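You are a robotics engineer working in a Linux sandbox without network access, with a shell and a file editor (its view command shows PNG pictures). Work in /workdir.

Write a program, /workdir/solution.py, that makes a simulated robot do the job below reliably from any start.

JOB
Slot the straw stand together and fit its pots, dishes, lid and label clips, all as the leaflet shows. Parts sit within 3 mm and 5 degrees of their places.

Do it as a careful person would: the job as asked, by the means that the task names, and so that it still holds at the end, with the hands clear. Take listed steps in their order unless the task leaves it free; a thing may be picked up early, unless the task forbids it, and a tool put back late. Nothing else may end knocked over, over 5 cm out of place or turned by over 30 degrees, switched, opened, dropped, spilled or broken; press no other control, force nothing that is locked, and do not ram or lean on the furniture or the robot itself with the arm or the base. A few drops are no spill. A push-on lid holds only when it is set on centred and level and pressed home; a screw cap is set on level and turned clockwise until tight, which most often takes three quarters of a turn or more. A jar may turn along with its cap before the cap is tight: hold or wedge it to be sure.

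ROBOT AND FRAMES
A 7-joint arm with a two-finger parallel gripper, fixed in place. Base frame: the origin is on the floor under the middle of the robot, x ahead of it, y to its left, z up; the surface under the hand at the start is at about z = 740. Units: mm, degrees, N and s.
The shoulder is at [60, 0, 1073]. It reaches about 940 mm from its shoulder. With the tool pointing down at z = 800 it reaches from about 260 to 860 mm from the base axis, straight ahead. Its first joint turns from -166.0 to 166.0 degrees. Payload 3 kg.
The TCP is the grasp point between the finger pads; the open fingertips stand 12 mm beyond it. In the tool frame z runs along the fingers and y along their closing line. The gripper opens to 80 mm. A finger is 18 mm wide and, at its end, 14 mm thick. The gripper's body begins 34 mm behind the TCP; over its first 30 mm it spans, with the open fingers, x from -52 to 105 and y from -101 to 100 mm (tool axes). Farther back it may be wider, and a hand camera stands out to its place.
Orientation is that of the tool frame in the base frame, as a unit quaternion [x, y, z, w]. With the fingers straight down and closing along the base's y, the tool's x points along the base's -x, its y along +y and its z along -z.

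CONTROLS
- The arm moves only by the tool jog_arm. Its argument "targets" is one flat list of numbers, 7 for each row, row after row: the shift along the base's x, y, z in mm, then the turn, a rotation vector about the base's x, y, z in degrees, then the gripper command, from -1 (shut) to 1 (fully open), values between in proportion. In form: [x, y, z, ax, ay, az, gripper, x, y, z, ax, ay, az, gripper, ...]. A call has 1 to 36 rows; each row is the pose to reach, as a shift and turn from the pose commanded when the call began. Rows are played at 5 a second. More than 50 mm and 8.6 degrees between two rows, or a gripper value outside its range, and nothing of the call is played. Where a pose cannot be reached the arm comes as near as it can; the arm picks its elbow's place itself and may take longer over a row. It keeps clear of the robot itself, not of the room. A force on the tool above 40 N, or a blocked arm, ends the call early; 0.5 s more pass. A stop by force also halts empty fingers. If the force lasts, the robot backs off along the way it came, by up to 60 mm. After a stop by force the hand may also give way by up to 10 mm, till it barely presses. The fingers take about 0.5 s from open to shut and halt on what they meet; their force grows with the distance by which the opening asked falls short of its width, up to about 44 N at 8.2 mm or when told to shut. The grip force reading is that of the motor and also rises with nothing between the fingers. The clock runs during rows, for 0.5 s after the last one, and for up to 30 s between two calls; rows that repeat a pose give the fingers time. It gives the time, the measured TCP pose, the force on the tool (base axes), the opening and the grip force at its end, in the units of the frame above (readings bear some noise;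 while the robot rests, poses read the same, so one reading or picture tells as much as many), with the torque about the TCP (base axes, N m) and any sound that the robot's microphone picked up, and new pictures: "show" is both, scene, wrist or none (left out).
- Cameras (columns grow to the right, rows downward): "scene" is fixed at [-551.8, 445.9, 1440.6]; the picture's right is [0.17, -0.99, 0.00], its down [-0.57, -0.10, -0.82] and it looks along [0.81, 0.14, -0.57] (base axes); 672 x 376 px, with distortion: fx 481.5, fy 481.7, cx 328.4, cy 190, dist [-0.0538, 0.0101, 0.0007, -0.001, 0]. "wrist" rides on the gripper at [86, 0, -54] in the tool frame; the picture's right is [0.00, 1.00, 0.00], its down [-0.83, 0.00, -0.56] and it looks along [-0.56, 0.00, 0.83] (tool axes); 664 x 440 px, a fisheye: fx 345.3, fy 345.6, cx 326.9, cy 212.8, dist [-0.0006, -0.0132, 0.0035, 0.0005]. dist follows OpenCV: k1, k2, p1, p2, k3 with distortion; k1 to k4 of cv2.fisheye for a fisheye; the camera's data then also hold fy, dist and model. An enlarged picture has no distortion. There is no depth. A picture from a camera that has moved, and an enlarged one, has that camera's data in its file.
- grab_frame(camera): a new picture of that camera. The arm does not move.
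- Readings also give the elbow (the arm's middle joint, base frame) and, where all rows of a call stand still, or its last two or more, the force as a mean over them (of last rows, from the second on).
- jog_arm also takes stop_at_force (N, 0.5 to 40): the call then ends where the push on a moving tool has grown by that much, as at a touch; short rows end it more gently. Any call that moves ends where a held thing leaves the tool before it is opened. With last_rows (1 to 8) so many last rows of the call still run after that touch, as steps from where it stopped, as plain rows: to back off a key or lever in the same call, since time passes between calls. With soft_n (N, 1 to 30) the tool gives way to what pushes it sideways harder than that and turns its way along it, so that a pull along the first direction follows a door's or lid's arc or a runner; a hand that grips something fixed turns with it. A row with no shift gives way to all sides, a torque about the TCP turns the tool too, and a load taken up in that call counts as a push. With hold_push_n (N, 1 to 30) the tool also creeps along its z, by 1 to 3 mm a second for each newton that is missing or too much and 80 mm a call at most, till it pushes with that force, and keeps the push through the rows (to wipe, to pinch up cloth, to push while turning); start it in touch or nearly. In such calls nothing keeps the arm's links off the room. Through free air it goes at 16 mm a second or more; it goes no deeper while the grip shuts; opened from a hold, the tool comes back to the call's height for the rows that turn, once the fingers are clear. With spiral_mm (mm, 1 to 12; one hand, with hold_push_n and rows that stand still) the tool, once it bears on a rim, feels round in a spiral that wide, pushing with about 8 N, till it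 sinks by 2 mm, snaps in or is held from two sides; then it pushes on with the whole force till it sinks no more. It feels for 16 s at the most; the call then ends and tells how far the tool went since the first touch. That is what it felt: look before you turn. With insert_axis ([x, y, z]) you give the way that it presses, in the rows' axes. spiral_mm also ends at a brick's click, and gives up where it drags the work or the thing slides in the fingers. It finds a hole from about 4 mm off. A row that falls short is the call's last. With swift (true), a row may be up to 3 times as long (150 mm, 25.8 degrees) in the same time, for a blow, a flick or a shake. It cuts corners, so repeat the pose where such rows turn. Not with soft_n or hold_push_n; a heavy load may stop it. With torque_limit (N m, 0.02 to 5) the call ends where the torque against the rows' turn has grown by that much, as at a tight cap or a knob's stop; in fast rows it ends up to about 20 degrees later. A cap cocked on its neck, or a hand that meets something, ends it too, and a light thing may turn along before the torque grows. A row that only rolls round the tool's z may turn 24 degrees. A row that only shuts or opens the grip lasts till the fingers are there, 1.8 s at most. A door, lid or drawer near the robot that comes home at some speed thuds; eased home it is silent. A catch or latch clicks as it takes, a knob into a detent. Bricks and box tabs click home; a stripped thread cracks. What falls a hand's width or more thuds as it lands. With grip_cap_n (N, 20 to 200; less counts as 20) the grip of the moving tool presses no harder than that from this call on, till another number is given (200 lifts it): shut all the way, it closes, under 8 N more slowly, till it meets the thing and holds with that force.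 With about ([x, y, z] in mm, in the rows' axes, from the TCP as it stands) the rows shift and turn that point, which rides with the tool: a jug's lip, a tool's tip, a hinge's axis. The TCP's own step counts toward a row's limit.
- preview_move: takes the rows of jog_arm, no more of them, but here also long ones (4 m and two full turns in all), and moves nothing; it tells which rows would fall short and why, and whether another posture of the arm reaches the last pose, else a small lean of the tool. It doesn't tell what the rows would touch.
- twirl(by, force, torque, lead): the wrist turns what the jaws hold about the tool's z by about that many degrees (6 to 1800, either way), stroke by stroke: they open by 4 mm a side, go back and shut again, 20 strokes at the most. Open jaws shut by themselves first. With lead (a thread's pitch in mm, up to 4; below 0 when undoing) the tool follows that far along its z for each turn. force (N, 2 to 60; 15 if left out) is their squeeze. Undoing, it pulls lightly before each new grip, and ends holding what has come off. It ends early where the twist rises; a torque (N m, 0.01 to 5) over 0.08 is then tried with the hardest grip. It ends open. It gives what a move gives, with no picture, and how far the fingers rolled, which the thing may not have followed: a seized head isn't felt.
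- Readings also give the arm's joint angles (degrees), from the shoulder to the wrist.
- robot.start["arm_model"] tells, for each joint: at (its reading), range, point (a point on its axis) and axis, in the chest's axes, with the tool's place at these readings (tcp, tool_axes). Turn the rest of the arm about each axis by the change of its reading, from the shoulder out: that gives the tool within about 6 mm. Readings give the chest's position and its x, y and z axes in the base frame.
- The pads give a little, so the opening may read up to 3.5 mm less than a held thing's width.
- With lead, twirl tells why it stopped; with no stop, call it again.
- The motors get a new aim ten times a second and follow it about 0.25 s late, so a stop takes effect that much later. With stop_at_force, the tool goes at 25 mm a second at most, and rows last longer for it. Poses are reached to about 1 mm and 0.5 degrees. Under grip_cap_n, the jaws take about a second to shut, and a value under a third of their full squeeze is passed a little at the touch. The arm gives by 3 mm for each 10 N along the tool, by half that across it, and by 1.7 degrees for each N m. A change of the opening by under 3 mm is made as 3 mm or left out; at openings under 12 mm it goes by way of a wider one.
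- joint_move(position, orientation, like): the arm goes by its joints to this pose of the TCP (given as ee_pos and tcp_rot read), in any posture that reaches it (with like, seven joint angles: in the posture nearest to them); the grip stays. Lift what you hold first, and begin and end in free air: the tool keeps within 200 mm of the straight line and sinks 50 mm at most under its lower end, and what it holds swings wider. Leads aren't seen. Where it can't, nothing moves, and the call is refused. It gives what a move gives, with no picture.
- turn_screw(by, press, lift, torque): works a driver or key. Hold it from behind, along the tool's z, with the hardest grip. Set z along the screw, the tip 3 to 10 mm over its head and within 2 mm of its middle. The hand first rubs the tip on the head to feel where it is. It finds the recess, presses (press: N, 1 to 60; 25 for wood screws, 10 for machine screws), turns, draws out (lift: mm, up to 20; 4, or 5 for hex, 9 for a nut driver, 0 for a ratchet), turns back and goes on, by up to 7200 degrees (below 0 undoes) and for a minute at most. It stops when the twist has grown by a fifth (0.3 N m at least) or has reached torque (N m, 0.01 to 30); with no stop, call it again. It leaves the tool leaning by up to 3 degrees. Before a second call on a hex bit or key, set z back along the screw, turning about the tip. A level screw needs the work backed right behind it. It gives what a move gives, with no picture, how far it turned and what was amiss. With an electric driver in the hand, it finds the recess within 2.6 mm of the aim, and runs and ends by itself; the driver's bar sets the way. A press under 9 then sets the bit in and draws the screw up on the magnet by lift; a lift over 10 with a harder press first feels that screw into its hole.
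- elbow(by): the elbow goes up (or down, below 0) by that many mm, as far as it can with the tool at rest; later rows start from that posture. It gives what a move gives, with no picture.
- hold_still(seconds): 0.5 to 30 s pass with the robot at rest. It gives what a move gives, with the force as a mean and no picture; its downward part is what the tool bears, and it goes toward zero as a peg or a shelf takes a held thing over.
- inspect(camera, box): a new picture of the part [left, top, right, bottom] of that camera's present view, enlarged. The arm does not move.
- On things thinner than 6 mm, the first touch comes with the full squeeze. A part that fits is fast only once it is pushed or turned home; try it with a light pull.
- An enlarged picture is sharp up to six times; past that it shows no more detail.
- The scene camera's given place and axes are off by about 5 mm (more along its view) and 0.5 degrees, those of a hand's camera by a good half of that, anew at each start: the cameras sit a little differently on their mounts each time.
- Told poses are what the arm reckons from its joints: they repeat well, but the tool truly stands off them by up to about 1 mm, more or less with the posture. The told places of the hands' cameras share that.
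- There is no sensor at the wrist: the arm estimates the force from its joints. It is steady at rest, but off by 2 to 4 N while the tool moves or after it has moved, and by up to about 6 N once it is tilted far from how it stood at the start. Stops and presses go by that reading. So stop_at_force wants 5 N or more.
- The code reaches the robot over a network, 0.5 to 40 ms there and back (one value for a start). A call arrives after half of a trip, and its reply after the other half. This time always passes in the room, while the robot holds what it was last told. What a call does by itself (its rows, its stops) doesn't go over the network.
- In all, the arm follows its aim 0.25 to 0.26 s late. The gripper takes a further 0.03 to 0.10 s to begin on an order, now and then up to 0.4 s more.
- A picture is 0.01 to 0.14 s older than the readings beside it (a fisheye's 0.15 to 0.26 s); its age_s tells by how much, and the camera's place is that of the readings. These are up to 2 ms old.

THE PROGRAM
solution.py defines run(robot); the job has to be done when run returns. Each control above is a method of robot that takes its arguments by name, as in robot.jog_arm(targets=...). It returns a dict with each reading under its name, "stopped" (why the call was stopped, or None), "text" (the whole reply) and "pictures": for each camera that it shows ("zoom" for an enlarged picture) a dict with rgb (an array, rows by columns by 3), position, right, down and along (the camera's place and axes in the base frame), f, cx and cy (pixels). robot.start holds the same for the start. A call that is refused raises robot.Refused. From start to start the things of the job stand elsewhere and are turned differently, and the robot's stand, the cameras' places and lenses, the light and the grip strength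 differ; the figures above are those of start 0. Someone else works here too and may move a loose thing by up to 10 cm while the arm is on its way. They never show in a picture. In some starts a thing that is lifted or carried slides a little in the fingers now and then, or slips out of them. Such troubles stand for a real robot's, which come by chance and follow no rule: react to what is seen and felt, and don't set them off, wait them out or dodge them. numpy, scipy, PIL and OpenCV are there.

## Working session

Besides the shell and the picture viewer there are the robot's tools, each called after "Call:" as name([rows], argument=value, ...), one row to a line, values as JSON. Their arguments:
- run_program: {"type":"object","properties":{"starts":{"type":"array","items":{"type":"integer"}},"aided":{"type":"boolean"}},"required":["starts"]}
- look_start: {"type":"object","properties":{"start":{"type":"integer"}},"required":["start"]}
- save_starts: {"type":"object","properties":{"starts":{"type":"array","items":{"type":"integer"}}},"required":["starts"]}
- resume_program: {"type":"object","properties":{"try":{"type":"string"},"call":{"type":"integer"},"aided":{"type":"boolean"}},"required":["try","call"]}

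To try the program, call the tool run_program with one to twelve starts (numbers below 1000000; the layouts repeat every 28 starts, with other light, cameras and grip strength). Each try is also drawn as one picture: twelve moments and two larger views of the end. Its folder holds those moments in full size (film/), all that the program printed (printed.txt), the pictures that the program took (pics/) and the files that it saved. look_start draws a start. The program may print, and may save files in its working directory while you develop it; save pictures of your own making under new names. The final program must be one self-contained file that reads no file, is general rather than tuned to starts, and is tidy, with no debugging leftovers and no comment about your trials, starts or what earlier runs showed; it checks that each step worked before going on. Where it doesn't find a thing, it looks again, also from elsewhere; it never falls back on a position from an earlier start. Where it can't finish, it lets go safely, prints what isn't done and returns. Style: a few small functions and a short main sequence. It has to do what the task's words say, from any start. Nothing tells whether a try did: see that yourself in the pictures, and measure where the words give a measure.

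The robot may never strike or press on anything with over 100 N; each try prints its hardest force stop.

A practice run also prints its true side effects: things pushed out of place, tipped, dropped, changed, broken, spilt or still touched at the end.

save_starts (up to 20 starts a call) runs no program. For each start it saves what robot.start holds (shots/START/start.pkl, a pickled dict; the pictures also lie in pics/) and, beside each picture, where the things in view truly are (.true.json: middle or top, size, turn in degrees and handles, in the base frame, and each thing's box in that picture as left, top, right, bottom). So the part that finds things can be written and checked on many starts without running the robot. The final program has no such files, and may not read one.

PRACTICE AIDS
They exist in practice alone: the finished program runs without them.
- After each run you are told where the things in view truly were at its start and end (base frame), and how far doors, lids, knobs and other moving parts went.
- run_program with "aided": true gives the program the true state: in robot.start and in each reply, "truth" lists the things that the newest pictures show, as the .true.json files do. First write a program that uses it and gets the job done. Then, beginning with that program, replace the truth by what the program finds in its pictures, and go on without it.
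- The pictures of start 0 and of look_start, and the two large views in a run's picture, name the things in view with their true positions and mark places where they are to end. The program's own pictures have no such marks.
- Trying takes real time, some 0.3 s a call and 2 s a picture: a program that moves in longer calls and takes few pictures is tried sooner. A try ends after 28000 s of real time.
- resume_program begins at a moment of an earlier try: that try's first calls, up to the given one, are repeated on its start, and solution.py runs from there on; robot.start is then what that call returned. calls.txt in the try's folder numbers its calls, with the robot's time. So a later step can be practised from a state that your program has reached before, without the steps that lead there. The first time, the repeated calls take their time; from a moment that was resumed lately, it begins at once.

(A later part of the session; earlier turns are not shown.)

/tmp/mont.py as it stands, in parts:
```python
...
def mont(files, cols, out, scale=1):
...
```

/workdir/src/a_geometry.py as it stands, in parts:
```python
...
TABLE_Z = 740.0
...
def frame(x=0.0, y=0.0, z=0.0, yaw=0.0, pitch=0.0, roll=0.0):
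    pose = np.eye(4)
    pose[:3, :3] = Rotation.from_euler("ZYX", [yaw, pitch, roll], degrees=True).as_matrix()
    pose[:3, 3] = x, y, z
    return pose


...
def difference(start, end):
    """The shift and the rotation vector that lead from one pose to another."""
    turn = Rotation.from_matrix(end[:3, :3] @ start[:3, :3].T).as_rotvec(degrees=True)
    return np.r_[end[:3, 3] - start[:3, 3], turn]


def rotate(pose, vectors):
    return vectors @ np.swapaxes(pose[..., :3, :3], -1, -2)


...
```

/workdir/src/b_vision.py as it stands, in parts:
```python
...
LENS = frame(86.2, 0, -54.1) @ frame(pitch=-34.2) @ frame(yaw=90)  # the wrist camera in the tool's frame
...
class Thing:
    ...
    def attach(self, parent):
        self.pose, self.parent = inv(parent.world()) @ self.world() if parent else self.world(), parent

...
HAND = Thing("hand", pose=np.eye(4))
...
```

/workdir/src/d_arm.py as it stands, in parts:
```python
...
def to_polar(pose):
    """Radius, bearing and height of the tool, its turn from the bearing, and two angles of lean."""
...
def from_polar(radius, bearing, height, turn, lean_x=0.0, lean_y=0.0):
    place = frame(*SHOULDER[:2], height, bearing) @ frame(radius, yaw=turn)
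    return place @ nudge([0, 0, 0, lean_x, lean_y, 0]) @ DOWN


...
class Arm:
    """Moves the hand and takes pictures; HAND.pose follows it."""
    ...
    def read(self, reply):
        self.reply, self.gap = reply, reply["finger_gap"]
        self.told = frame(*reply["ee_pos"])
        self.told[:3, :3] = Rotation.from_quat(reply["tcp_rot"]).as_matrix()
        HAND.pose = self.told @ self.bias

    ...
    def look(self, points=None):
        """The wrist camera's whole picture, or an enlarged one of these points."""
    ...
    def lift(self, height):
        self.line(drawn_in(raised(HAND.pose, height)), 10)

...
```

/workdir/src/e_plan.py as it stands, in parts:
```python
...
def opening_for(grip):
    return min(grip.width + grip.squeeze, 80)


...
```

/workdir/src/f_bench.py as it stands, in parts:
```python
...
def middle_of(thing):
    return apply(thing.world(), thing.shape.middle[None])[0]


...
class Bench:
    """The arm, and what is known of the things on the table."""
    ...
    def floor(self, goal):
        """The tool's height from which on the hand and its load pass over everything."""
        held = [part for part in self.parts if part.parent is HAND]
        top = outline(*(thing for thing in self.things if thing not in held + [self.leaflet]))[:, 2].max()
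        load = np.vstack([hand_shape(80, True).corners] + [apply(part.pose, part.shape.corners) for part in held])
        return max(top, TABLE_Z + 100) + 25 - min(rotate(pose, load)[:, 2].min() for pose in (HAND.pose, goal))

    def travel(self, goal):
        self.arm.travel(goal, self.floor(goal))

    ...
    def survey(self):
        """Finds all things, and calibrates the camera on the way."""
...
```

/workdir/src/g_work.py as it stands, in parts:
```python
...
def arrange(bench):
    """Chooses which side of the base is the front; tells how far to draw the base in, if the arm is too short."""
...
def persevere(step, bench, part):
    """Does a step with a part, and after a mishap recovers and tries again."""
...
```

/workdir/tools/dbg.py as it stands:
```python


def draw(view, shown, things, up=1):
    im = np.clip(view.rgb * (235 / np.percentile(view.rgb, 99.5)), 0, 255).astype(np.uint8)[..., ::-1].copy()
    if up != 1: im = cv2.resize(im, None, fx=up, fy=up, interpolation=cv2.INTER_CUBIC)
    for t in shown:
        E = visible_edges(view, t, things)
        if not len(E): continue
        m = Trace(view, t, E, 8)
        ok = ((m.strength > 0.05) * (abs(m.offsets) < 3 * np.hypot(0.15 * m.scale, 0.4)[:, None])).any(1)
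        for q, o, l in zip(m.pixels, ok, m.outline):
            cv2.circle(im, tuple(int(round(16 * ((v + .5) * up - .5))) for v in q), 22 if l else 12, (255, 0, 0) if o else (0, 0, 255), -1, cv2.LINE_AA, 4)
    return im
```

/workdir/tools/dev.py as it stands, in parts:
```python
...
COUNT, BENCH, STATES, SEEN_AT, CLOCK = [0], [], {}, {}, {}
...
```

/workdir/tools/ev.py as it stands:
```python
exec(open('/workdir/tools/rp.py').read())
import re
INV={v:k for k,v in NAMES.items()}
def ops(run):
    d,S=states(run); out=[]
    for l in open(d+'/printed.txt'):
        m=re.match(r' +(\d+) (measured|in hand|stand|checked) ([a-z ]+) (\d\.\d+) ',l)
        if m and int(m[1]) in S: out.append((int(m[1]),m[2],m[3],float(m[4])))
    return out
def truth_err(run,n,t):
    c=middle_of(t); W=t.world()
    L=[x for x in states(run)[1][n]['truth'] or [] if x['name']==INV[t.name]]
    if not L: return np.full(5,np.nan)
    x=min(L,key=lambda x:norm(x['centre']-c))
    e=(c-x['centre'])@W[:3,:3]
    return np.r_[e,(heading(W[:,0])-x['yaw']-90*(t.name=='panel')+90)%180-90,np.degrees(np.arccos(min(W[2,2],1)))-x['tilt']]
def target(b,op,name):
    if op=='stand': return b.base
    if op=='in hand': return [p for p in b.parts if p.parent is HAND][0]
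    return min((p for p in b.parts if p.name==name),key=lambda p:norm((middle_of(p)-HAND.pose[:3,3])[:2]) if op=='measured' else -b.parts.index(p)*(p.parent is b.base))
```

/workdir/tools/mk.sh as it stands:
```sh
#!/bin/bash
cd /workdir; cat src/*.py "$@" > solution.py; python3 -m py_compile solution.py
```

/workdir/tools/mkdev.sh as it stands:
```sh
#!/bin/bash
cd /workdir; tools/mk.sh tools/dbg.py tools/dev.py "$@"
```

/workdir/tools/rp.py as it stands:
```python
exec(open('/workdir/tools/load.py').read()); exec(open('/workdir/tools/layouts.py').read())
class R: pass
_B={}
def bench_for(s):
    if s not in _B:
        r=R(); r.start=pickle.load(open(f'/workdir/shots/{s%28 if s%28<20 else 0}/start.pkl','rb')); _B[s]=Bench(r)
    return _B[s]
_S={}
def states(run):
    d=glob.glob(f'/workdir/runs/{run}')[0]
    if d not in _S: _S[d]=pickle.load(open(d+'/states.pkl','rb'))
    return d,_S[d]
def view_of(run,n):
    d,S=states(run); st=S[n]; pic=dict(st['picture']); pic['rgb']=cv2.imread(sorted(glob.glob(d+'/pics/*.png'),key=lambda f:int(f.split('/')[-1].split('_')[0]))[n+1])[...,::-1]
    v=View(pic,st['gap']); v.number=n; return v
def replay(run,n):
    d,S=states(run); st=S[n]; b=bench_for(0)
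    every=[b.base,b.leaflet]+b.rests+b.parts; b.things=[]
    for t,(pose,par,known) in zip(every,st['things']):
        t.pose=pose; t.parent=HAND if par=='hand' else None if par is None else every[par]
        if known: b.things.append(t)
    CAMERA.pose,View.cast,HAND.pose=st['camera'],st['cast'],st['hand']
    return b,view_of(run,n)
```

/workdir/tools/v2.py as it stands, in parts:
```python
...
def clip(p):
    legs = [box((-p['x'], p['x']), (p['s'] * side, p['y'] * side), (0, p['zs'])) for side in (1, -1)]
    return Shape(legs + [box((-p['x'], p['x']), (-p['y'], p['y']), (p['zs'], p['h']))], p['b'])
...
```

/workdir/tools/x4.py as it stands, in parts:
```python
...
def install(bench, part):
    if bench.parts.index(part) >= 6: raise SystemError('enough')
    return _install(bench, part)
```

View /tmp/m.png

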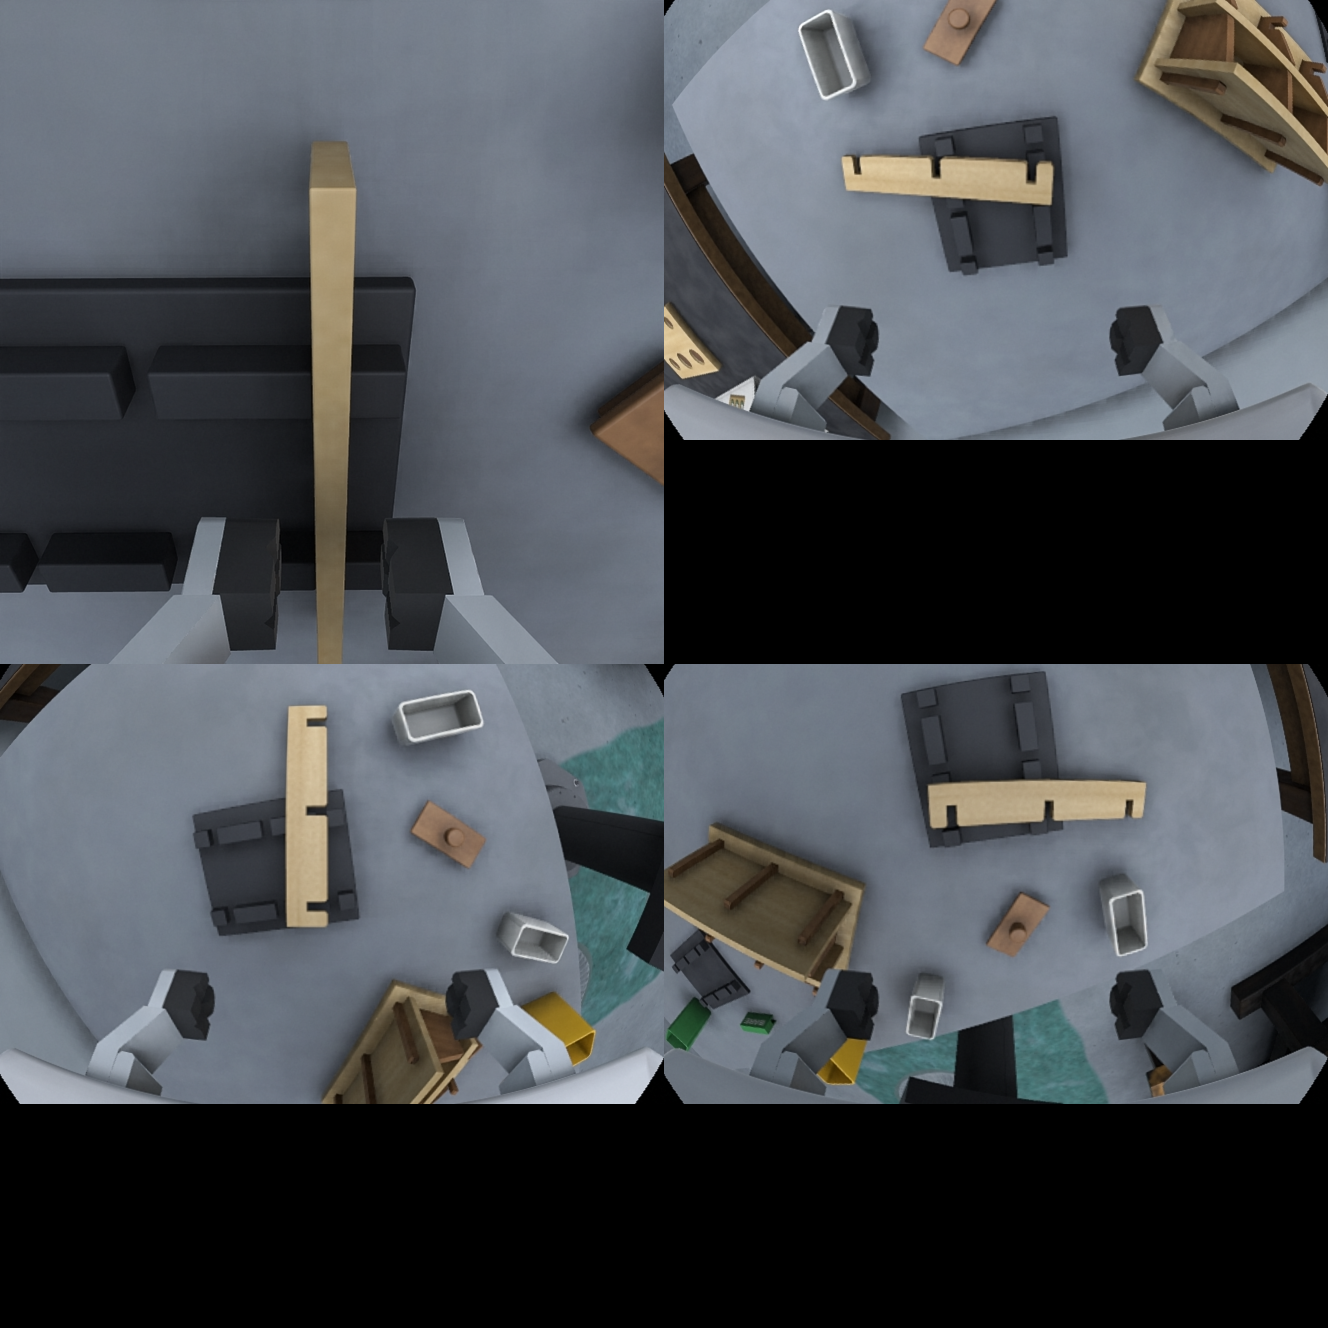

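```bash
cd /workdir && cat > tools/drop.py <<'P'


# ---- development: let a held part fall at a chosen row
DROP = {'row': None}
_follow = Arm.follow
def follow(self, poses, **options):
    held = BENCH and any(p.parent is HAND for p in BENCH[0].parts)
    if held and DROP['row'] is not None and norm(difference(HAND.pose, poses[-1])) > 1:
        if DROP['row'] < len(poses):
            n, DROP['row'] = DROP['row'], None
            first = max(n - 18, 0)
            if first: _follow(self, poses[:first], **options)
            wide = opening_for(BENCH[0].grip)
            rows = [[*difference(HAND.pose, pose), (self.opening if k + first < n else wide) / 40 - 1] for k, pose in enumerate(poses[first:n + 2])]
            rows += [rows[-1]] * 3
            self.read(self.robot.jog_arm(targets=np.ravel(rows).tolist()))
            self.moved = True
            _follow(self, [HAND.pose] * 3)
            print('   DROPPED at row', n, 'of', len(poses), self.reply['ee_pos'])
            return 'the held thing left the tool'
        DROP['row'] -= len(poses)
    return _follow(self, poses, **options)
Arm.follow = follow
P
cat > tools/x5.py <<'P'
def _run(robot):
    bench = Bench(robot); bench.survey(); bench.shift = arrange(bench)
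    rng = np.random.default_rng(int(abs(bench.base.pose[0, 3] * 1000)))
    k = int(rng.integers(0, 6))
    for part in bench.parts[:k]: persevere(install, bench, part)
    order = [k] + ([3] if k < 3 else []) + [int(i) for i in rng.permutation(np.arange(6, 13))[:4]] + ([k + 1] if k not in (2, 5) else [])
    for i in order:
        part = bench.parts[i]; DROP['row'] = int(rng.integers(2, 30 if i < 6 else 20))
        try:
            install(bench, part); print('no drop', part.name); continue
        except Mishap as e:
            print('mishap', part.name, e)
        if part.parent is not HAND: continue
        part.attach(None); near = middle_of(part); bench.things.remove(part)
        bench.arm.lift(max(bench.floor(HAND.pose) - HAND.pose[2, 3], 0))
        bench.arm.opening = 80; nums = []
        for turn in (-90, 0, 90, 180):
            tool = from_polar(600, to_polar(frame(*near))[1], 0, turn)
            pose = frame(*np.r_[near[:2], TABLE_Z + 30] - (tool @ LENS)[:3, 3]) @ tool
            bench.travel(frame(*-320 * rotate(tool, np.array([-0.4, 0, 0.92]))) @ pose)
            nums.append(bench.arm.look().number)
        print('HUNT', i, part.name, nums, near.round().tolist())
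P
tools/mkdev.sh tools/drop.py tools/x5.py
```

```text
(no output)
```

Call:
run_program(starts=[56,57,58,59,60,61,62,64,65,66,67,68], aided=true)

```text
start 56: the program ran to its end; ended at 537 s after 288 calls; force stops 0; side effects: none; picture: runs/018_start56/film.png
truly, at the start (base frame, mm): stand base middle [457.0, 560.0, 749.0], turned -155.0 degrees; cross panel middle [189.0, 699.0, 798.0], turned -66.0 degrees; low slotted board middle [532.0, 290.0, 766.0], turned -46.0 degrees; cross panel middle [211.0, 651.0, 798.0], turned -66.0 degrees; medium slotted board middle [570.0, 326.0, 781.0], turned -46.0 degrees; cross panel middle [232.0, 604.0, 798.0], turned -66.0 degrees; tall slotted board middle [607.0, 362.0, 808.0], turned -46.0 degrees; green straw pot middle [180.0, 395.0, 790.0], turned -9.0 degrees; sugar dish middle [361.0, 210.0, 763.0], turned 155.0 degrees; green label clip middle [-18.0, 641.0, 757.0], turned 144.0 degrees; yellow straw pot middle [108.0, 760.0, 790.0], turned 125.0 degrees; sugar dish middle [270.0, 455.0, 763.0], turned -32.0 degrees; yellow label clip middle [34.0, 680.0, 757.0], turned -126.0 degrees; dish lid middle [299.0, 288.0, 754.0], turned -68.0 degrees; panel rest middle [211.0, 651.0, 751.0], turned 24.0 degrees
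truly, at the end (base frame, mm): stand base middle [459.0, 556.0, 749.0], turned -155.0 degrees; cross panel middle [459.0, 555.0, 798.0], turned -155.0 degrees; low slotted board middle [503.0, 258.0, 744.0], turned -46.0 degrees; cross panel middle [535.0, 591.0, 798.0], turned -155.0 degrees; medium slotted board middle [455.0, 563.0, 791.0], turned -155.0 degrees; cross panel middle [382.0, 520.0, 798.0], turned -155.0 degrees; tall slotted board middle [481.0, 507.0, 818.0], turned -155.0 degrees; green straw pot middle [105.0, 467.0, 765.0], turned 82.0 degrees; sugar dish middle [423.0, 255.0, 757.0], turned 174.0 degrees; green label clip middle [-18.0, 641.0, 757.0], turned 144.0 degrees; yellow straw pot middle [108.0, 760.0, 790.0], turned 125.0 degrees; sugar dish middle [270.0, 455.0, 763.0], turned -32.0 degrees; yellow label clip middle [40.0, 550.0, 747.0], turned -64.0 degrees; dish lid middle [295.0, 291.0, 754.0], turned -65.0 degrees; panel rest middle [211.0, 651.0, 751.0], turned 24.0 degrees

start 57: the program ran to its end; ended at 468 s after 259 calls; force stops 0; side effects: none; picture: runs/018_start57/film.png
truly, at the start (base frame, mm): stand base middle [548.0, 436.0, 749.0], turned -43.0 degrees; cross panel middle [365.0, 700.0, 798.0], turned -23.0 degrees; low slotted board middle [677.0, 196.0, 766.0], turned -35.0 degrees; cross panel middle [413.0, 679.0, 798.0], turned -23.0 degrees; medium slotted board middle [707.0, 239.0, 781.0], turned -35.0 degrees; cross panel middle [461.0, 658.0, 798.0], turned -23.0 degrees; tall slotted board middle [737.0, 281.0, 808.0], turned -35.0 degrees; green straw pot middle [295.0, 519.0, 790.0], turned -55.0 degrees; sugar dish middle [722.0, 474.0, 763.0], turned -95.0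 degrees; green label clip middle [239.0, 606.0, 757.0], turned -154.0 degrees; yellow straw pot middle [301.0, 824.0, 790.0], turned -102.0 degrees; sugar dish middle [364.0, 384.0, 763.0], turned 173.0 degrees; yellow label clip middle [209.0, 685.0, 757.0], turned 62.0 degrees; dish lid middle [436.0, 330.0, 754.0], turned 65.0 degrees; board rest middle [707.0, 239.0, 751.0], turned -35.0 degrees
truly, at the end (base frame, mm): stand base middle [544.0, 432.0, 749.0], turned -43.0 degrees; cross panel middle [544.0, 432.0, 798.0], turned 137.0 degrees; low slotted board middle [679.0, 196.0, 766.0], turned -35.0 degrees; cross panel middle [605.0, 374.0, 798.0], turned 137.0 degrees; medium slotted board middle [641.0, 322.0, 768.0], turned -147.0 degrees; cross panel middle [483.0, 489.0, 798.0], turned 137.0 degrees; tall slotted board middle [673.0, 477.0, 770.0], turned 136.0 degrees; green straw pot middle [296.0, 515.0, 790.0], turned -57.0 degrees; sugar dish middle [771.0, 497.0, 757.0], turned 142.0 degrees; green label clip middle [239.0, 606.0, 757.0], turned -154.0 degrees; yellow straw pot middle [296.0, 637.0, 776.0], turned -48.0 degrees; sugar dish middle [366.0, 381.0, 763.0], turned 165.0 degrees; yellow label clip middle [209.0, 685.0, 757.0], turned 62.0 degrees; dish lid middle [445.0, 335.0, 754.0], turned 82.0 degrees; board rest middle [708.0, 239.0, 751.0], turned -35.0 degrees

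start 58: the program ran to its end; ended at 432 s after 243 calls; force stops 0; side effects: stand panel2 was dropped, not set down; stand tall was dropped, not set down; stand green pot was dropped, not set down; picture: runs/018_start58/film.png
truly, at the start (base frame, mm): stand base middle [434.0, 364.0, 749.0], turned -49.0 degrees; cross panel middle [311.0, 667.0, 798.0], turned -40.0 degrees; low slotted board middle [649.0, 154.0, 766.0], turned -47.0 degrees; cross panel middle [351.0, 634.0, 798.0], turned -40.0 degrees; medium slotted board middle [687.0, 190.0, 781.0], turned -47.0 degrees; cross panel middle [390.0, 600.0, 798.0], turned -40.0 degrees; tall slotted board middle [725.0, 226.0, 808.0], turned -47.0 degrees; green straw pot middle [306.0, 298.0, 790.0], turned 153.0 degrees; sugar dish middle [682.0, 471.0, 763.0], turned -63.0 degrees; green label clip middle [506.0, 533.0, 757.0], turned -7.0 degrees; yellow straw pot middle [241.0, 505.0, 790.0], turned 179.0 degrees; sugar dish middle [637.0, 46.0, 763.0], turned 66.0 degrees; yellow label clip middle [169.0, 782.0, 757.0], turned 68.0 degrees; dish lid middle [565.0, 139.0, 754.0], turned 151.0 degrees; board rest middle [687.0, 190.0, 751.0], turned -47.0 degrees
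truly, at the end (base frame, mm): stand base middle [431.0, 361.0, 749.0], turned -49.0 degrees; cross panel middle [432.0, 362.0, 798.0], turned 131.0 degrees; low slotted board middle [649.0, 155.0, 766.0], turned -47.0 degrees; cross panel middle [349.0, 630.0, 798.0], turned -40.0 degrees; medium slotted board middle [687.0, 190.0, 781.0], turned -47.0 degrees; cross panel middle [339.0, 508.0, 799.0], turned -151.0 degrees; tall slotted board middle [596.0, 317.0, 800.0], turned -110.0 degrees; green straw pot middle [349.0, 370.0, 783.0], turned 143.0 degrees; sugar dish middle [659.0, 524.0, 763.0], turned -49.0 degrees; green label clip middle [506.0, 533.0, 757.0], turned -7.0 degrees; yellow straw pot middle [290.0, 470.0, 790.0], turned 163.0 degrees; sugar dish middle [637.0, 46.0, 763.0], turned 66.0 degrees; yellow label clip middle [169.0, 782.0, 757.0], turned 68.0 degrees; dish lid middle [565.0, 140.0, 754.0], turned 146.0 degrees; panel rest middle [351.0, 633.0, 751.0], turned 49.0 degrees; leaflet middle [454.0, 821.0, 873.0], turned -41.0 degrees

start 59: the program ran to its end; ended at 483 s after 264 calls; force stops 0; side effects: none; picture: runs/018_start59/film.png
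truly, at the start (base frame, mm): stand base middle [577.0, 435.0, 749.0], turned 52.0 degrees; cross panel middle [305.0, 586.0, 798.0], turned -38.0 degrees; low slotted board middle [750.0, 162.0, 766.0], turned -33.0 degrees; cross panel middle [346.0, 554.0, 798.0], turned -38.0 degrees; medium slotted board middle [778.0, 205.0, 781.0], turned -33.0 degrees; cross panel middle [388.0, 522.0, 798.0], turned -38.0 degrees; tall slotted board middle [806.0, 249.0, 808.0], turned -33.0 degrees; green straw pot middle [140.0, 639.0, 790.0], turned -29.0 degrees; sugar dish middle [674.0, 38.0, 763.0], turned -103.0 degrees; green label clip middle [196.0, 571.0, 757.0], turned 48.0 degrees; yellow straw pot middle [414.0, 327.0, 790.0], turned 59.0 degrees; sugar dish middle [601.0, 177.0, 763.0], turned -176.0 degrees; yellow label clip middle [506.0, 586.0, 757.0], turned -80.0 degrees; dish lid middle [495.0, 245.0, 754.0], turned 6.0 degrees; panel rest middle [346.0, 554.0, 751.0], turned 52.0 degrees
truly, at the end (base frame, mm): stand base middle [575.0, 437.0, 749.0], turned 52.0 degrees; cross panel middle [575.0, 437.0, 798.0], turned -128.0 degrees; low slotted board middle [591.0, 293.0, 755.0], turned 23.0 degrees; cross panel middle [627.0, 503.0, 798.0], turned -128.0 degrees; medium slotted board middle [568.0, 442.0, 791.0], turned -128.0 degrees; cross panel middle [523.0, 371.0, 798.0], turned -128.0 degrees; tall slotted board middle [617.0, 403.0, 818.0], turned 52.0 degrees; green straw pot middle [140.0, 639.0, 790.0], turned -29.0 degrees; sugar dish middle [806.0, 34.0, 763.0], turned -119.0 degrees; green label clip middle [196.0, 571.0, 757.0], turned 48.0 degrees; yellow straw pot middle [405.0, 356.0, 790.0], turned 46.0 degrees; sugar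 dish middle [612.0, 176.0, 763.0], turned 177.0 degrees; yellow label clip middle [506.0, 586.0, 757.0], turned -80.0 degrees; dish lid middle [486.0, 245.0, 754.0], turned 6.0 degrees; panel rest middle [346.0, 554.0, 751.0], turned 52.0 degrees

start 60: the program ran to its end; ended at 331 s after 183 calls; force stops 0; side effects: none; picture: runs/018_start60/film.png
truly, at the start (base frame, mm): stand base middle [534.0, 453.0, 749.0], turned -92.0 degrees; cross panel middle [291.0, 646.0, 798.0], turned -43.0 degrees; low slotted board middle [719.0, 241.0, 766.0], turned -61.0 degrees; cross panel middle [329.0, 610.0, 798.0], turned -43.0 degrees; medium slotted board middle [765.0, 266.0, 781.0], turned -61.0 degrees; cross panel middle [367.0, 575.0, 798.0], turned -43.0 degrees; tall slotted board middle [810.0, 291.0, 808.0], turned -61.0 degrees; green straw pot middle [187.0, 666.0, 790.0], turned -28.0 degrees; sugar dish middle [477.0, 241.0, 763.0], turned -174.0 degrees; green label clip middle [282.0, 497.0, 757.0], turned -63.0 degrees; yellow straw pot middle [380.0, 342.0, 790.0], turned -142.0 degrees; sugar dish middle [674.0, 80.0, 763.0], turned 37.0 degrees; yellow label clip middle [290.0, 384.0, 757.0], turned -72.0 degrees; dish lid middle [616.0, 177.0, 754.0], turned -9.0 degrees; board rest middle [765.0, 266.0, 751.0], turned -61.0 degrees
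truly, at the end (base frame, mm): stand base middle [533.0, 453.0, 749.0], turned -91.0 degrees; cross panel middle [533.0, 453.0, 798.0], turned -91.0 degrees; low slotted board middle [719.0, 241.0, 766.0], turned -61.0 degrees; cross panel middle [416.0, 690.0, 811.0], turned -46.0 degrees; medium slotted board middle [765.0, 266.0, 781.0], turned -61.0 degrees; cross panel middle [367.0, 575.0, 798.0], turned -43.0 degrees; tall slotted board middle [629.0, 205.0, 768.0], turned -40.0 degrees; green straw pot middle [187.0, 666.0, 790.0], turned -28.0 degrees; sugar dish middle [485.0, 257.0, 763.0], turned -142.0 degrees; green label clip middle [282.0, 497.0, 757.0], turned -63.0 degrees; yellow straw pot middle [380.0, 342.0, 790.0], turned -142.0 degrees; sugar dish middle [767.0, -25.0, 757.0], turned 72.0 degrees; yellow label clip middle [290.0, 384.0, 757.0], turned -72.0 degrees; dish lid middle [615.0, 175.0, 754.0], turned -10.0 degrees; panel rest middle [329.0, 610.0, 751.0], turned 47.0 degrees; leaflet middle [413.0, 879.0, 873.0], turned -30.0 degrees

start 61: the program ran to its end; ended at 497 s after 280 calls; force stops 0; side effects: none; picture: runs/018_start61/film.png
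truly, at the start (base frame, mm): stand base middle [411.0, 448.0, 749.0], turned -47.0 degrees; cross panel middle [190.0, 624.0, 798.0], turned -43.0 degrees; low slotted board middle [585.0, 194.0, 766.0], turned -20.0 degrees; cross panel middle [228.0, 589.0, 798.0], turned -43.0 degrees; medium slotted board middle [603.0, 243.0, 781.0], turned -20.0 degrees; cross panel middle [266.0, 554.0, 798.0], turned -43.0 degrees; tall slotted board middle [621.0, 292.0, 808.0], turned -20.0 degrees; green straw pot middle [-24.0, 576.0, 790.0], turned 111.0 degrees; sugar dish middle [417.0, 125.0, 763.0], turned 101.0 degrees; green label clip middle [196.0, 448.0, 757.0], turned 175.0 degrees; yellow straw pot middle [131.0, 508.0, 790.0], turned 108.0 degrees; sugar dish middle [498.0, 54.0, 763.0], turned 61.0 degrees; yellow label clip middle [13.0, 665.0, 757.0], turned -87.0 degrees; dish lid middle [255.0, 386.0, 754.0], turned 91.0 degrees; board rest middle [603.0, 243.0, 751.0], turned -20.0 degrees
truly, at the end (base frame, mm): stand base middle [408.0, 445.0, 749.0], turned -47.0 degrees; cross panel middle [407.0, 444.0, 798.0], turned 133.0 degrees; low slotted board middle [435.0, 479.0, 803.0], turned -47.0 degrees; cross panel middle [465.0, 384.0, 798.0], turned 133.0 degrees; medium slotted board middle [641.0, 131.0, 757.0], turned -14.0 degrees; cross panel middle [350.0, 505.0, 798.0], turned 133.0 degrees; tall slotted board middle [369.0, 407.0, 818.0], turned -47.0 degrees; green straw pot middle [212.0, 598.0, 781.0], turned -132.0 degrees; sugar dish middle [416.0, 125.0, 763.0], turned 101.0 degrees; green label clip middle [401.0, 373.0, 883.0], turned 133.0 degrees; yellow straw pot middle [131.0, 508.0, 790.0], turned 108.0 degrees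; sugar dish middle [470.0, 84.0, 757.0], turned 41.0 degrees; yellow label clip middle [13.0, 665.0, 757.0], turned -87.0 degrees; dish lid middle [281.0, 262.0, 754.0], turned 136.0 degrees; leaflet middle [430.0, 815.0, 873.0], turned -26.0 degrees; panel rest middle [228.0, 590.0, 751.0], turned 47.0 degrees

start 62: the program ran to its end; ended at 406 s after 219 calls; force stops 0; side effects: none; picture: runs/018_start62/film.png
truly, at the start (base frame, mm): stand base middle [552.0, 358.0, 749.0], turned 140.0 degrees; cross panel middle [416.0, 633.0, 798.0], turned -58.0 degrees; low slotted board middle [757.0, 211.0, 766.0], turned -29.0 degrees; cross panel middle [444.0, 589.0, 798.0], turned -58.0 degrees; medium slotted board middle [783.0, 256.0, 781.0], turned -29.0 degrees; cross panel middle [471.0, 545.0, 798.0], turned -58.0 degrees; tall slotted board middle [809.0, 301.0, 808.0], turned -29.0 degrees; green straw pot middle [178.0, 623.0, 790.0], turned -160.0 degrees; sugar dish middle [431.0, 267.0, 763.0], turned 54.0 degrees; green label clip middle [250.0, 724.0, 757.0], turned -146.0 degrees; yellow straw pot middle [305.0, 466.0, 790.0], turned -101.0 degrees; sugar dish middle [697.0, 114.0, 763.0], turned -149.0 degrees; yellow label clip middle [321.0, 763.0, 757.0], turned -91.0 degrees; dish lid middle [362.0, 340.0, 754.0], turned -131.0 degrees
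truly, at the end (base frame, mm): stand base middle [550.0, 356.0, 749.0], turned 140.0 degrees; cross panel middle [550.0, 356.0, 798.0], turned -40.0 degrees; low slotted board middle [757.0, 211.0, 766.0], turned -30.0 degrees; cross panel middle [488.0, 408.0, 798.0], turned -40.0 degrees; medium slotted board middle [783.0, 256.0, 781.0], turned -30.0 degrees; cross panel middle [490.0, 558.0, 798.0], turned -58.0 degrees; tall slotted board middle [808.0, 301.0, 808.0], turned -30.0 degrees; green straw pot middle [444.0, 459.0, 801.0], turned -19.0 degrees; sugar dish middle [431.0, 267.0, 763.0], turned 54.0 degrees; green label clip middle [250.0, 724.0, 757.0], turned -146.0 degrees; yellow straw pot middle [294.0, 466.0, 790.0], turned -97.0 degrees; sugar dish middle [745.0, 139.0, 763.0], turned -156.0 degrees; yellow label clip middle [321.0, 760.0, 757.0], turned -88.0 degrees; dish lid middle [384.0, 426.0, 754.0], turned -129.0 degrees; panel rest middle [444.0, 590.0, 751.0], turned 32.0 degrees; leaflet middle [551.0, 868.0, 873.0], turned -34.0 degrees

start 64: the program ran to its end; ended at 525 s after 286 calls; force stops 0; side effects: none; picture: runs/018_start64/film.png
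truly, at the start (base frame, mm): stand base middle [577.0, 420.0, 749.0], turned 64.0 degrees; cross panel middle [363.0, 695.0, 798.0], turned -45.0 degrees; low slotted board middle [718.0, 182.0, 766.0], turned -22.0 degrees; cross panel middle [400.0, 658.0, 798.0], turned -45.0 degrees; medium slotted board middle [737.0, 230.0, 781.0], turned -22.0 degrees; cross panel middle [437.0, 621.0, 798.0], turned -45.0 degrees; tall slotted board middle [757.0, 278.0, 808.0], turned -22.0 degrees; green straw pot middle [290.0, 445.0, 790.0], turned 157.0 degrees; sugar dish middle [414.0, 307.0, 763.0], turned 139.0 degrees; green label clip middle [329.0, 566.0, 757.0], turned -149.0 degrees; yellow straw pot middle [162.0, 585.0, 790.0], turned -65.0 degrees; sugar dish middle [534.0, 196.0, 763.0], turned 53.0 degrees; yellow label clip middle [230.0, 697.0, 757.0], turned 80.0 degrees; dish lid middle [365.0, 368.0, 754.0], turned -130.0 degrees
truly, at the end (base frame, mm): stand base middle [573.0, 422.0, 749.0], turned 64.0 degrees; cross panel middle [574.0, 422.0, 798.0], turned -116.0 degrees; low slotted board middle [522.0, 447.0, 790.0], turned -116.0 degrees; cross panel middle [611.0, 497.0, 798.0], turned -116.0 degrees; medium slotted board middle [707.0, 372.0, 749.0], turned -114.0 degrees; cross panel middle [536.0, 346.0, 798.0], turned -116.0 degrees; tall slotted board middle [622.0, 398.0, 818.0], turned -116.0 degrees; green straw pot middle [290.0, 445.0, 790.0], turned 157.0 degrees; sugar dish middle [427.0, 328.0, 757.0], turned 123.0 degrees; green label clip middle [580.0, 374.0, 775.0], turned -115.0 degrees; yellow straw pot middle [164.0, 577.0, 790.0], turned -68.0 degrees; sugar dish middle [534.0, 196.0, 763.0], turned 53.0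 degrees; yellow label clip middle [230.0, 697.0, 757.0], turned 80.0 degrees; dish lid middle [362.0, 369.0, 754.0], turned -128.0 degrees; panel rest middle [400.0, 658.0, 751.0], turned 45.0 degrees; board rest middle [738.0, 230.0, 751.0], turned -22.0 degrees

start 65: the program ran to its end; ended at 493 s after 267 calls; force stops 0; side effects: none; picture: runs/018_start65/film.png
truly, at the start (base frame, mm): stand base middle [823.0, -178.0, 749.0], turned -91.0 degrees; cross panel middle [779.0, 130.0, 798.0], turned -84.0 degrees; low slotted board middle [674.0, -442.0, 766.0], turned -70.0 degrees; cross panel middle [784.0, 79.0, 798.0], turned -84.0 degrees; medium slotted board middle [723.0, -424.0, 781.0], turned -70.0 degrees; cross panel middle [790.0, 27.0, 798.0], turned -84.0 degrees; tall slotted board middle [772.0, -407.0, 808.0], turned -70.0 degrees; green straw pot middle [754.0, 293.0, 790.0], turned -177.0 degrees; sugar dish middle [583.0, -261.0, 763.0], turned -69.0 degrees; green label clip middle [608.0, -86.0, 757.0], turned 56.0 degrees; yellow straw pot middle [620.0, 64.0, 790.0], turned 102.0 degrees; sugar dish middle [589.0, -401.0, 763.0], turned 89.0 degrees; yellow label clip middle [813.0, 212.0, 757.0], turned -65.0 degrees; dish lid middle [661.0, -181.0, 754.0], turned 112.0 degrees; panel rest middle [784.0, 79.0, 751.0], turned 6.0 degrees
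truly, at the end (base frame, mm): stand base middle [777.0, -169.0, 749.0], turned -91.0 degrees; cross panel middle [777.0, -169.0, 798.0], turned -91.0 degrees; low slotted board middle [617.0, -343.0, 757.0], turned -38.0 degrees; cross panel middle [779.0, -85.0, 798.0], turned -91.0 degrees; medium slotted board middle [718.0, -331.0, 759.0], turned -27.0 degrees; cross panel middle [775.0, -253.0, 798.0], turned -91.0 degrees; tall slotted board middle [831.0, -170.0, 818.0], turned -91.0 degrees; green straw pot middle [739.0, 310.0, 790.0], turned -178.0 degrees; green label clip middle [649.0, -96.0, 757.0], turned -14.0 degrees; yellow straw pot middle [620.0, 64.0, 790.0], turned 102.0 degrees; sugar dish middle [589.0, -401.0, 763.0], turned 89.0 degrees; yellow label clip middle [813.0, 212.0, 757.0], turned -65.0 degrees; dish lid middle [661.0, -181.0, 754.0], turned 112.0 degrees; board rest middle [723.0, -424.0, 751.0], turned -70.0 degrees

start 66: the program ran to its end; ended at 265 s after 120 calls; force stops 0; side effects: none; picture: runs/018_start66/film.png
truly, at the start (base frame, mm): stand base middle [631.0, 355.0, 749.0], turned -46.0 degrees; cross panel middle [449.0, 565.0, 798.0], turned -50.0 degrees; low slotted board middle [749.0, 48.0, 766.0], turned -39.0 degrees; cross panel middle [483.0, 525.0, 798.0], turned -50.0 degrees; medium slotted board middle [782.0, 88.0, 781.0], turned -39.0 degrees; cross panel middle [516.0, 486.0, 798.0], turned -50.0 degrees; tall slotted board middle [815.0, 129.0, 808.0], turned -39.0 degrees; green straw pot middle [369.0, 389.0, 790.0], turned 153.0 degrees; sugar dish middle [607.0, 176.0, 763.0], turned 93.0 degrees; green label clip middle [492.0, 313.0, 757.0], turned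 -172.0 degrees; yellow straw pot middle [357.0, 605.0, 790.0], turned 81.0 degrees; sugar dish middle [732.0, 467.0, 763.0], turned -68.0 degrees; yellow label clip middle [331.0, 698.0, 757.0], turned -116.0 degrees; dish lid middle [652.0, 529.0, 754.0], turned -24.0 degrees; board rest middle [782.0, 88.0, 751.0], turned -39.0 degrees
truly, at the end (base frame, mm): stand base middle [631.0, 355.0, 749.0], turned -46.0 degrees; cross panel middle [630.0, 354.0, 803.0], turned 134.0 degrees; low slotted board middle [749.0, 48.0, 766.0], turned -39.0 degrees; cross panel middle [482.0, 525.0, 798.0], turned -50.0 degrees; medium slotted board middle [782.0, 88.0, 781.0], turned -39.0 degrees; cross panel middle [516.0, 486.0, 798.0], turned -50.0 degrees; tall slotted board middle [815.0, 129.0, 808.0], turned -39.0 degrees; green straw pot middle [369.0, 389.0, 790.0], turned 153.0 degrees; sugar dish middle [607.0, 176.0, 763.0], turned 93.0 degrees; green label clip middle [492.0, 313.0, 757.0], turned -172.0 degrees; yellow straw pot middle [357.0, 605.0, 790.0], turned 81.0 degrees; sugar dish middle [732.0, 467.0, 763.0], turned -68.0 degrees; yellow label clip middle [331.0, 698.0, 757.0], turned -116.0 degrees; dish lid middle [652.0, 529.0, 754.0], turned -24.0 degrees; panel rest middle [482.0, 526.0, 751.0], turned 40.0 degrees

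start 67: the program ran to its end; ended at 493 s after 278 calls; force stops 0; side effects: none; picture: runs/018_start67/film.png
truly, at the start (base frame, mm): stand base middle [619.0, 269.0, 749.0], turned 6.0 degrees; cross panel middle [400.0, 450.0, 798.0], turned -35.0 degrees; low slotted board middle [726.0, 16.0, 766.0], turned -51.0 degrees; cross panel middle [442.0, 419.0, 798.0], turned -35.0 degrees; medium slotted board middle [767.0, 49.0, 781.0], turned -51.0 degrees; cross panel middle [485.0, 389.0, 798.0], turned -35.0 degrees; tall slotted board middle [807.0, 82.0, 808.0], turned -51.0 degrees; green straw pot middle [311.0, 269.0, 790.0], turned -24.0 degrees; sugar dish middle [531.0, 21.0, 763.0], turned 169.0 degrees; green label clip middle [403.0, 566.0, 757.0], turned -128.0 degrees; yellow straw pot middle [235.0, 451.0, 790.0], turned 157.0 degrees; sugar dish middle [658.0, -57.0, 763.0], turned -157.0 degrees; yellow label clip middle [298.0, 687.0, 757.0], turned 133.0 degrees; dish lid middle [414.0, 152.0, 754.0], turned 30.0 degrees; panel rest middle [442.0, 419.0, 751.0], turned 55.0 degrees
truly, at the end (base frame, mm): stand base middle [620.0, 265.0, 749.0], turned 6.0 degrees; cross panel middle [620.0, 265.0, 798.0], turned 6.0 degrees; low slotted board middle [672.0, 22.0, 758.0], turned -48.0 degrees; cross panel middle [536.0, 256.0, 798.0], turned 6.0 degrees; medium slotted board middle [626.0, 209.0, 790.0], turned 6.0 degrees; cross panel middle [704.0, 274.0, 798.0], turned 6.0 degrees; tall slotted board middle [614.0, 319.0, 818.0], turned 6.0 degrees; green straw pot middle [311.0, 269.0, 790.0], turned -24.0 degrees; sugar dish middle [533.0, 22.0, 763.0], turned -176.0 degrees; green label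 clip middle [403.0, 566.0, 757.0], turned -128.0 degrees; yellow straw pot middle [235.0, 451.0, 790.0], turned 157.0 degrees; sugar dish middle [658.0, -57.0, 763.0], turned -157.0 degrees; yellow label clip middle [601.0, 337.0, 775.0], turned 14.0 degrees; dish lid middle [412.0, 154.0, 754.0], turned 26.0 degrees; board rest middle [767.0, 49.0, 751.0], turned -50.0 degrees

start 68: the program ran to its end; ended at 372 s after 191 calls; force stops 0; side effects: none; picture: runs/018_start68/film.png
truly, at the start (base frame, mm): stand base middle [640.0, 228.0, 749.0], turned 57.0 degrees; cross panel middle [355.0, 395.0, 798.0], turned -43.0 degrees; low slotted board middle [745.0, 0.0, 766.0], turned -71.0 degrees; cross panel middle [393.0, 360.0, 798.0], turned -43.0 degrees; medium slotted board middle [794.0, 17.0, 781.0], turned -71.0 degrees; cross panel middle [431.0, 325.0, 798.0], turned -43.0 degrees; tall slotted board middle [843.0, 34.0, 808.0], turned -71.0 degrees; green straw pot middle [433.0, 178.0, 790.0], turned 168.0 degrees; sugar dish middle [618.0, -57.0, 763.0], turned -51.0 degrees; green label clip middle [471.0, 488.0, 757.0], turned -94.0 degrees; yellow straw pot middle [173.0, 405.0, 790.0], turned 134.0 degrees; sugar dish middle [702.0, -171.0, 763.0], turned 141.0 degrees; yellow label clip middle [616.0, 434.0, 757.0], turned 135.0 degrees; dish lid middle [498.0, 70.0, 754.0], turned -49.0 degrees; panel rest middle [393.0, 360.0, 751.0], turned 47.0 degrees
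truly, at the end (base frame, mm): stand base middle [640.0, 228.0, 749.0], turned 57.0 degrees; cross panel middle [499.0, 269.0, 758.0], turned -33.0 degrees; low slotted board middle [745.0, 0.0, 766.0], turned -71.0 degrees; cross panel middle [394.0, 361.0, 798.0], turned -42.0 degrees; medium slotted board middle [794.0, 17.0, 781.0], turned -71.0 degrees; cross panel middle [431.0, 324.0, 798.0], turned -42.0 degrees; tall slotted board middle [703.0, 209.0, 762.0], turned 36.0 degrees; green straw pot middle [428.0, 174.0, 790.0], turned 166.0 degrees; sugar dish middle [628.0, -11.0, 757.0], turned 170.0 degrees; green label clip middle [408.0, 488.0, 747.0], turned -125.0 degrees; yellow straw pot middle [577.0, 383.0, 765.0], turned -59.0 degrees; sugar dish middle [702.0, -171.0, 763.0], turned 141.0 degrees; yellow label clip middle [659.0, 469.0, 757.0], turned 179.0 degrees; dish lid middle [498.0, 70.0, 754.0], turned -49.0 degrees; panel rest middle [393.0, 360.0, 751.0], turned 47.0 degrees; leaflet middle [631.0, 652.0, 873.0], turned -34.0 degrees
```

```bash
cd /workdir && cat > tools/hunts.py <<'P'
exec(open('/workdir/tools/ev.py').read())
def hunts(pattern):
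    out=[]
    for d in sorted(glob.glob('/workdir/runs/'+pattern)):
        for l in open(d+'/printed.txt'):
            m=re.match(r'HUNT (\d+) ([a-z ]+) (\[.*?\]) (\[.*?\])',l)
            if m: out.append((d.split('/')[-1],int(m[1]),m[2],eval(m[3]),np.array(eval(m[4]))))
    return out
P
cat > /tmp/a.py <<'P'
exec(open('/workdir/tools/hunts.py').read())
H=hunts('018_*'); print(len(H)); ims=[]
for k,(run,i,name,nums,near) in enumerate(H):
    if i<6:
        v=view_of(run,nums[2]); im=np.clip(v.rgb*1.1,0,255).astype(np.uint8)[:320,120:540,::-1].copy()
        cv2.putText(im,f'{k} {name}',(5,24),0,0.8,(0,0,255),2); ims.append(im)
mont(ims,5,'/tmp/m.png',0.72); print(len(ims))
P
python3 /tmp/a.py; grep -c . runs/018_start66/printed.txt; grep -h "mishap\|no drop\|Error" runs/018_*/printed.txt | grep -v "left the tool" | cut -c1-100 | sort | uniq -c
```

```text
60
22
70
      1     install(bench, part); print('no drop', part.name); continue
      2 mishap lid it is not where it was
      1 mishap lid the hand met something
      1 mishap yellow clip the hand can't get at it
      1 mishap yellow clip the hand met something
      1 mishap yellow pot the hand met something
```

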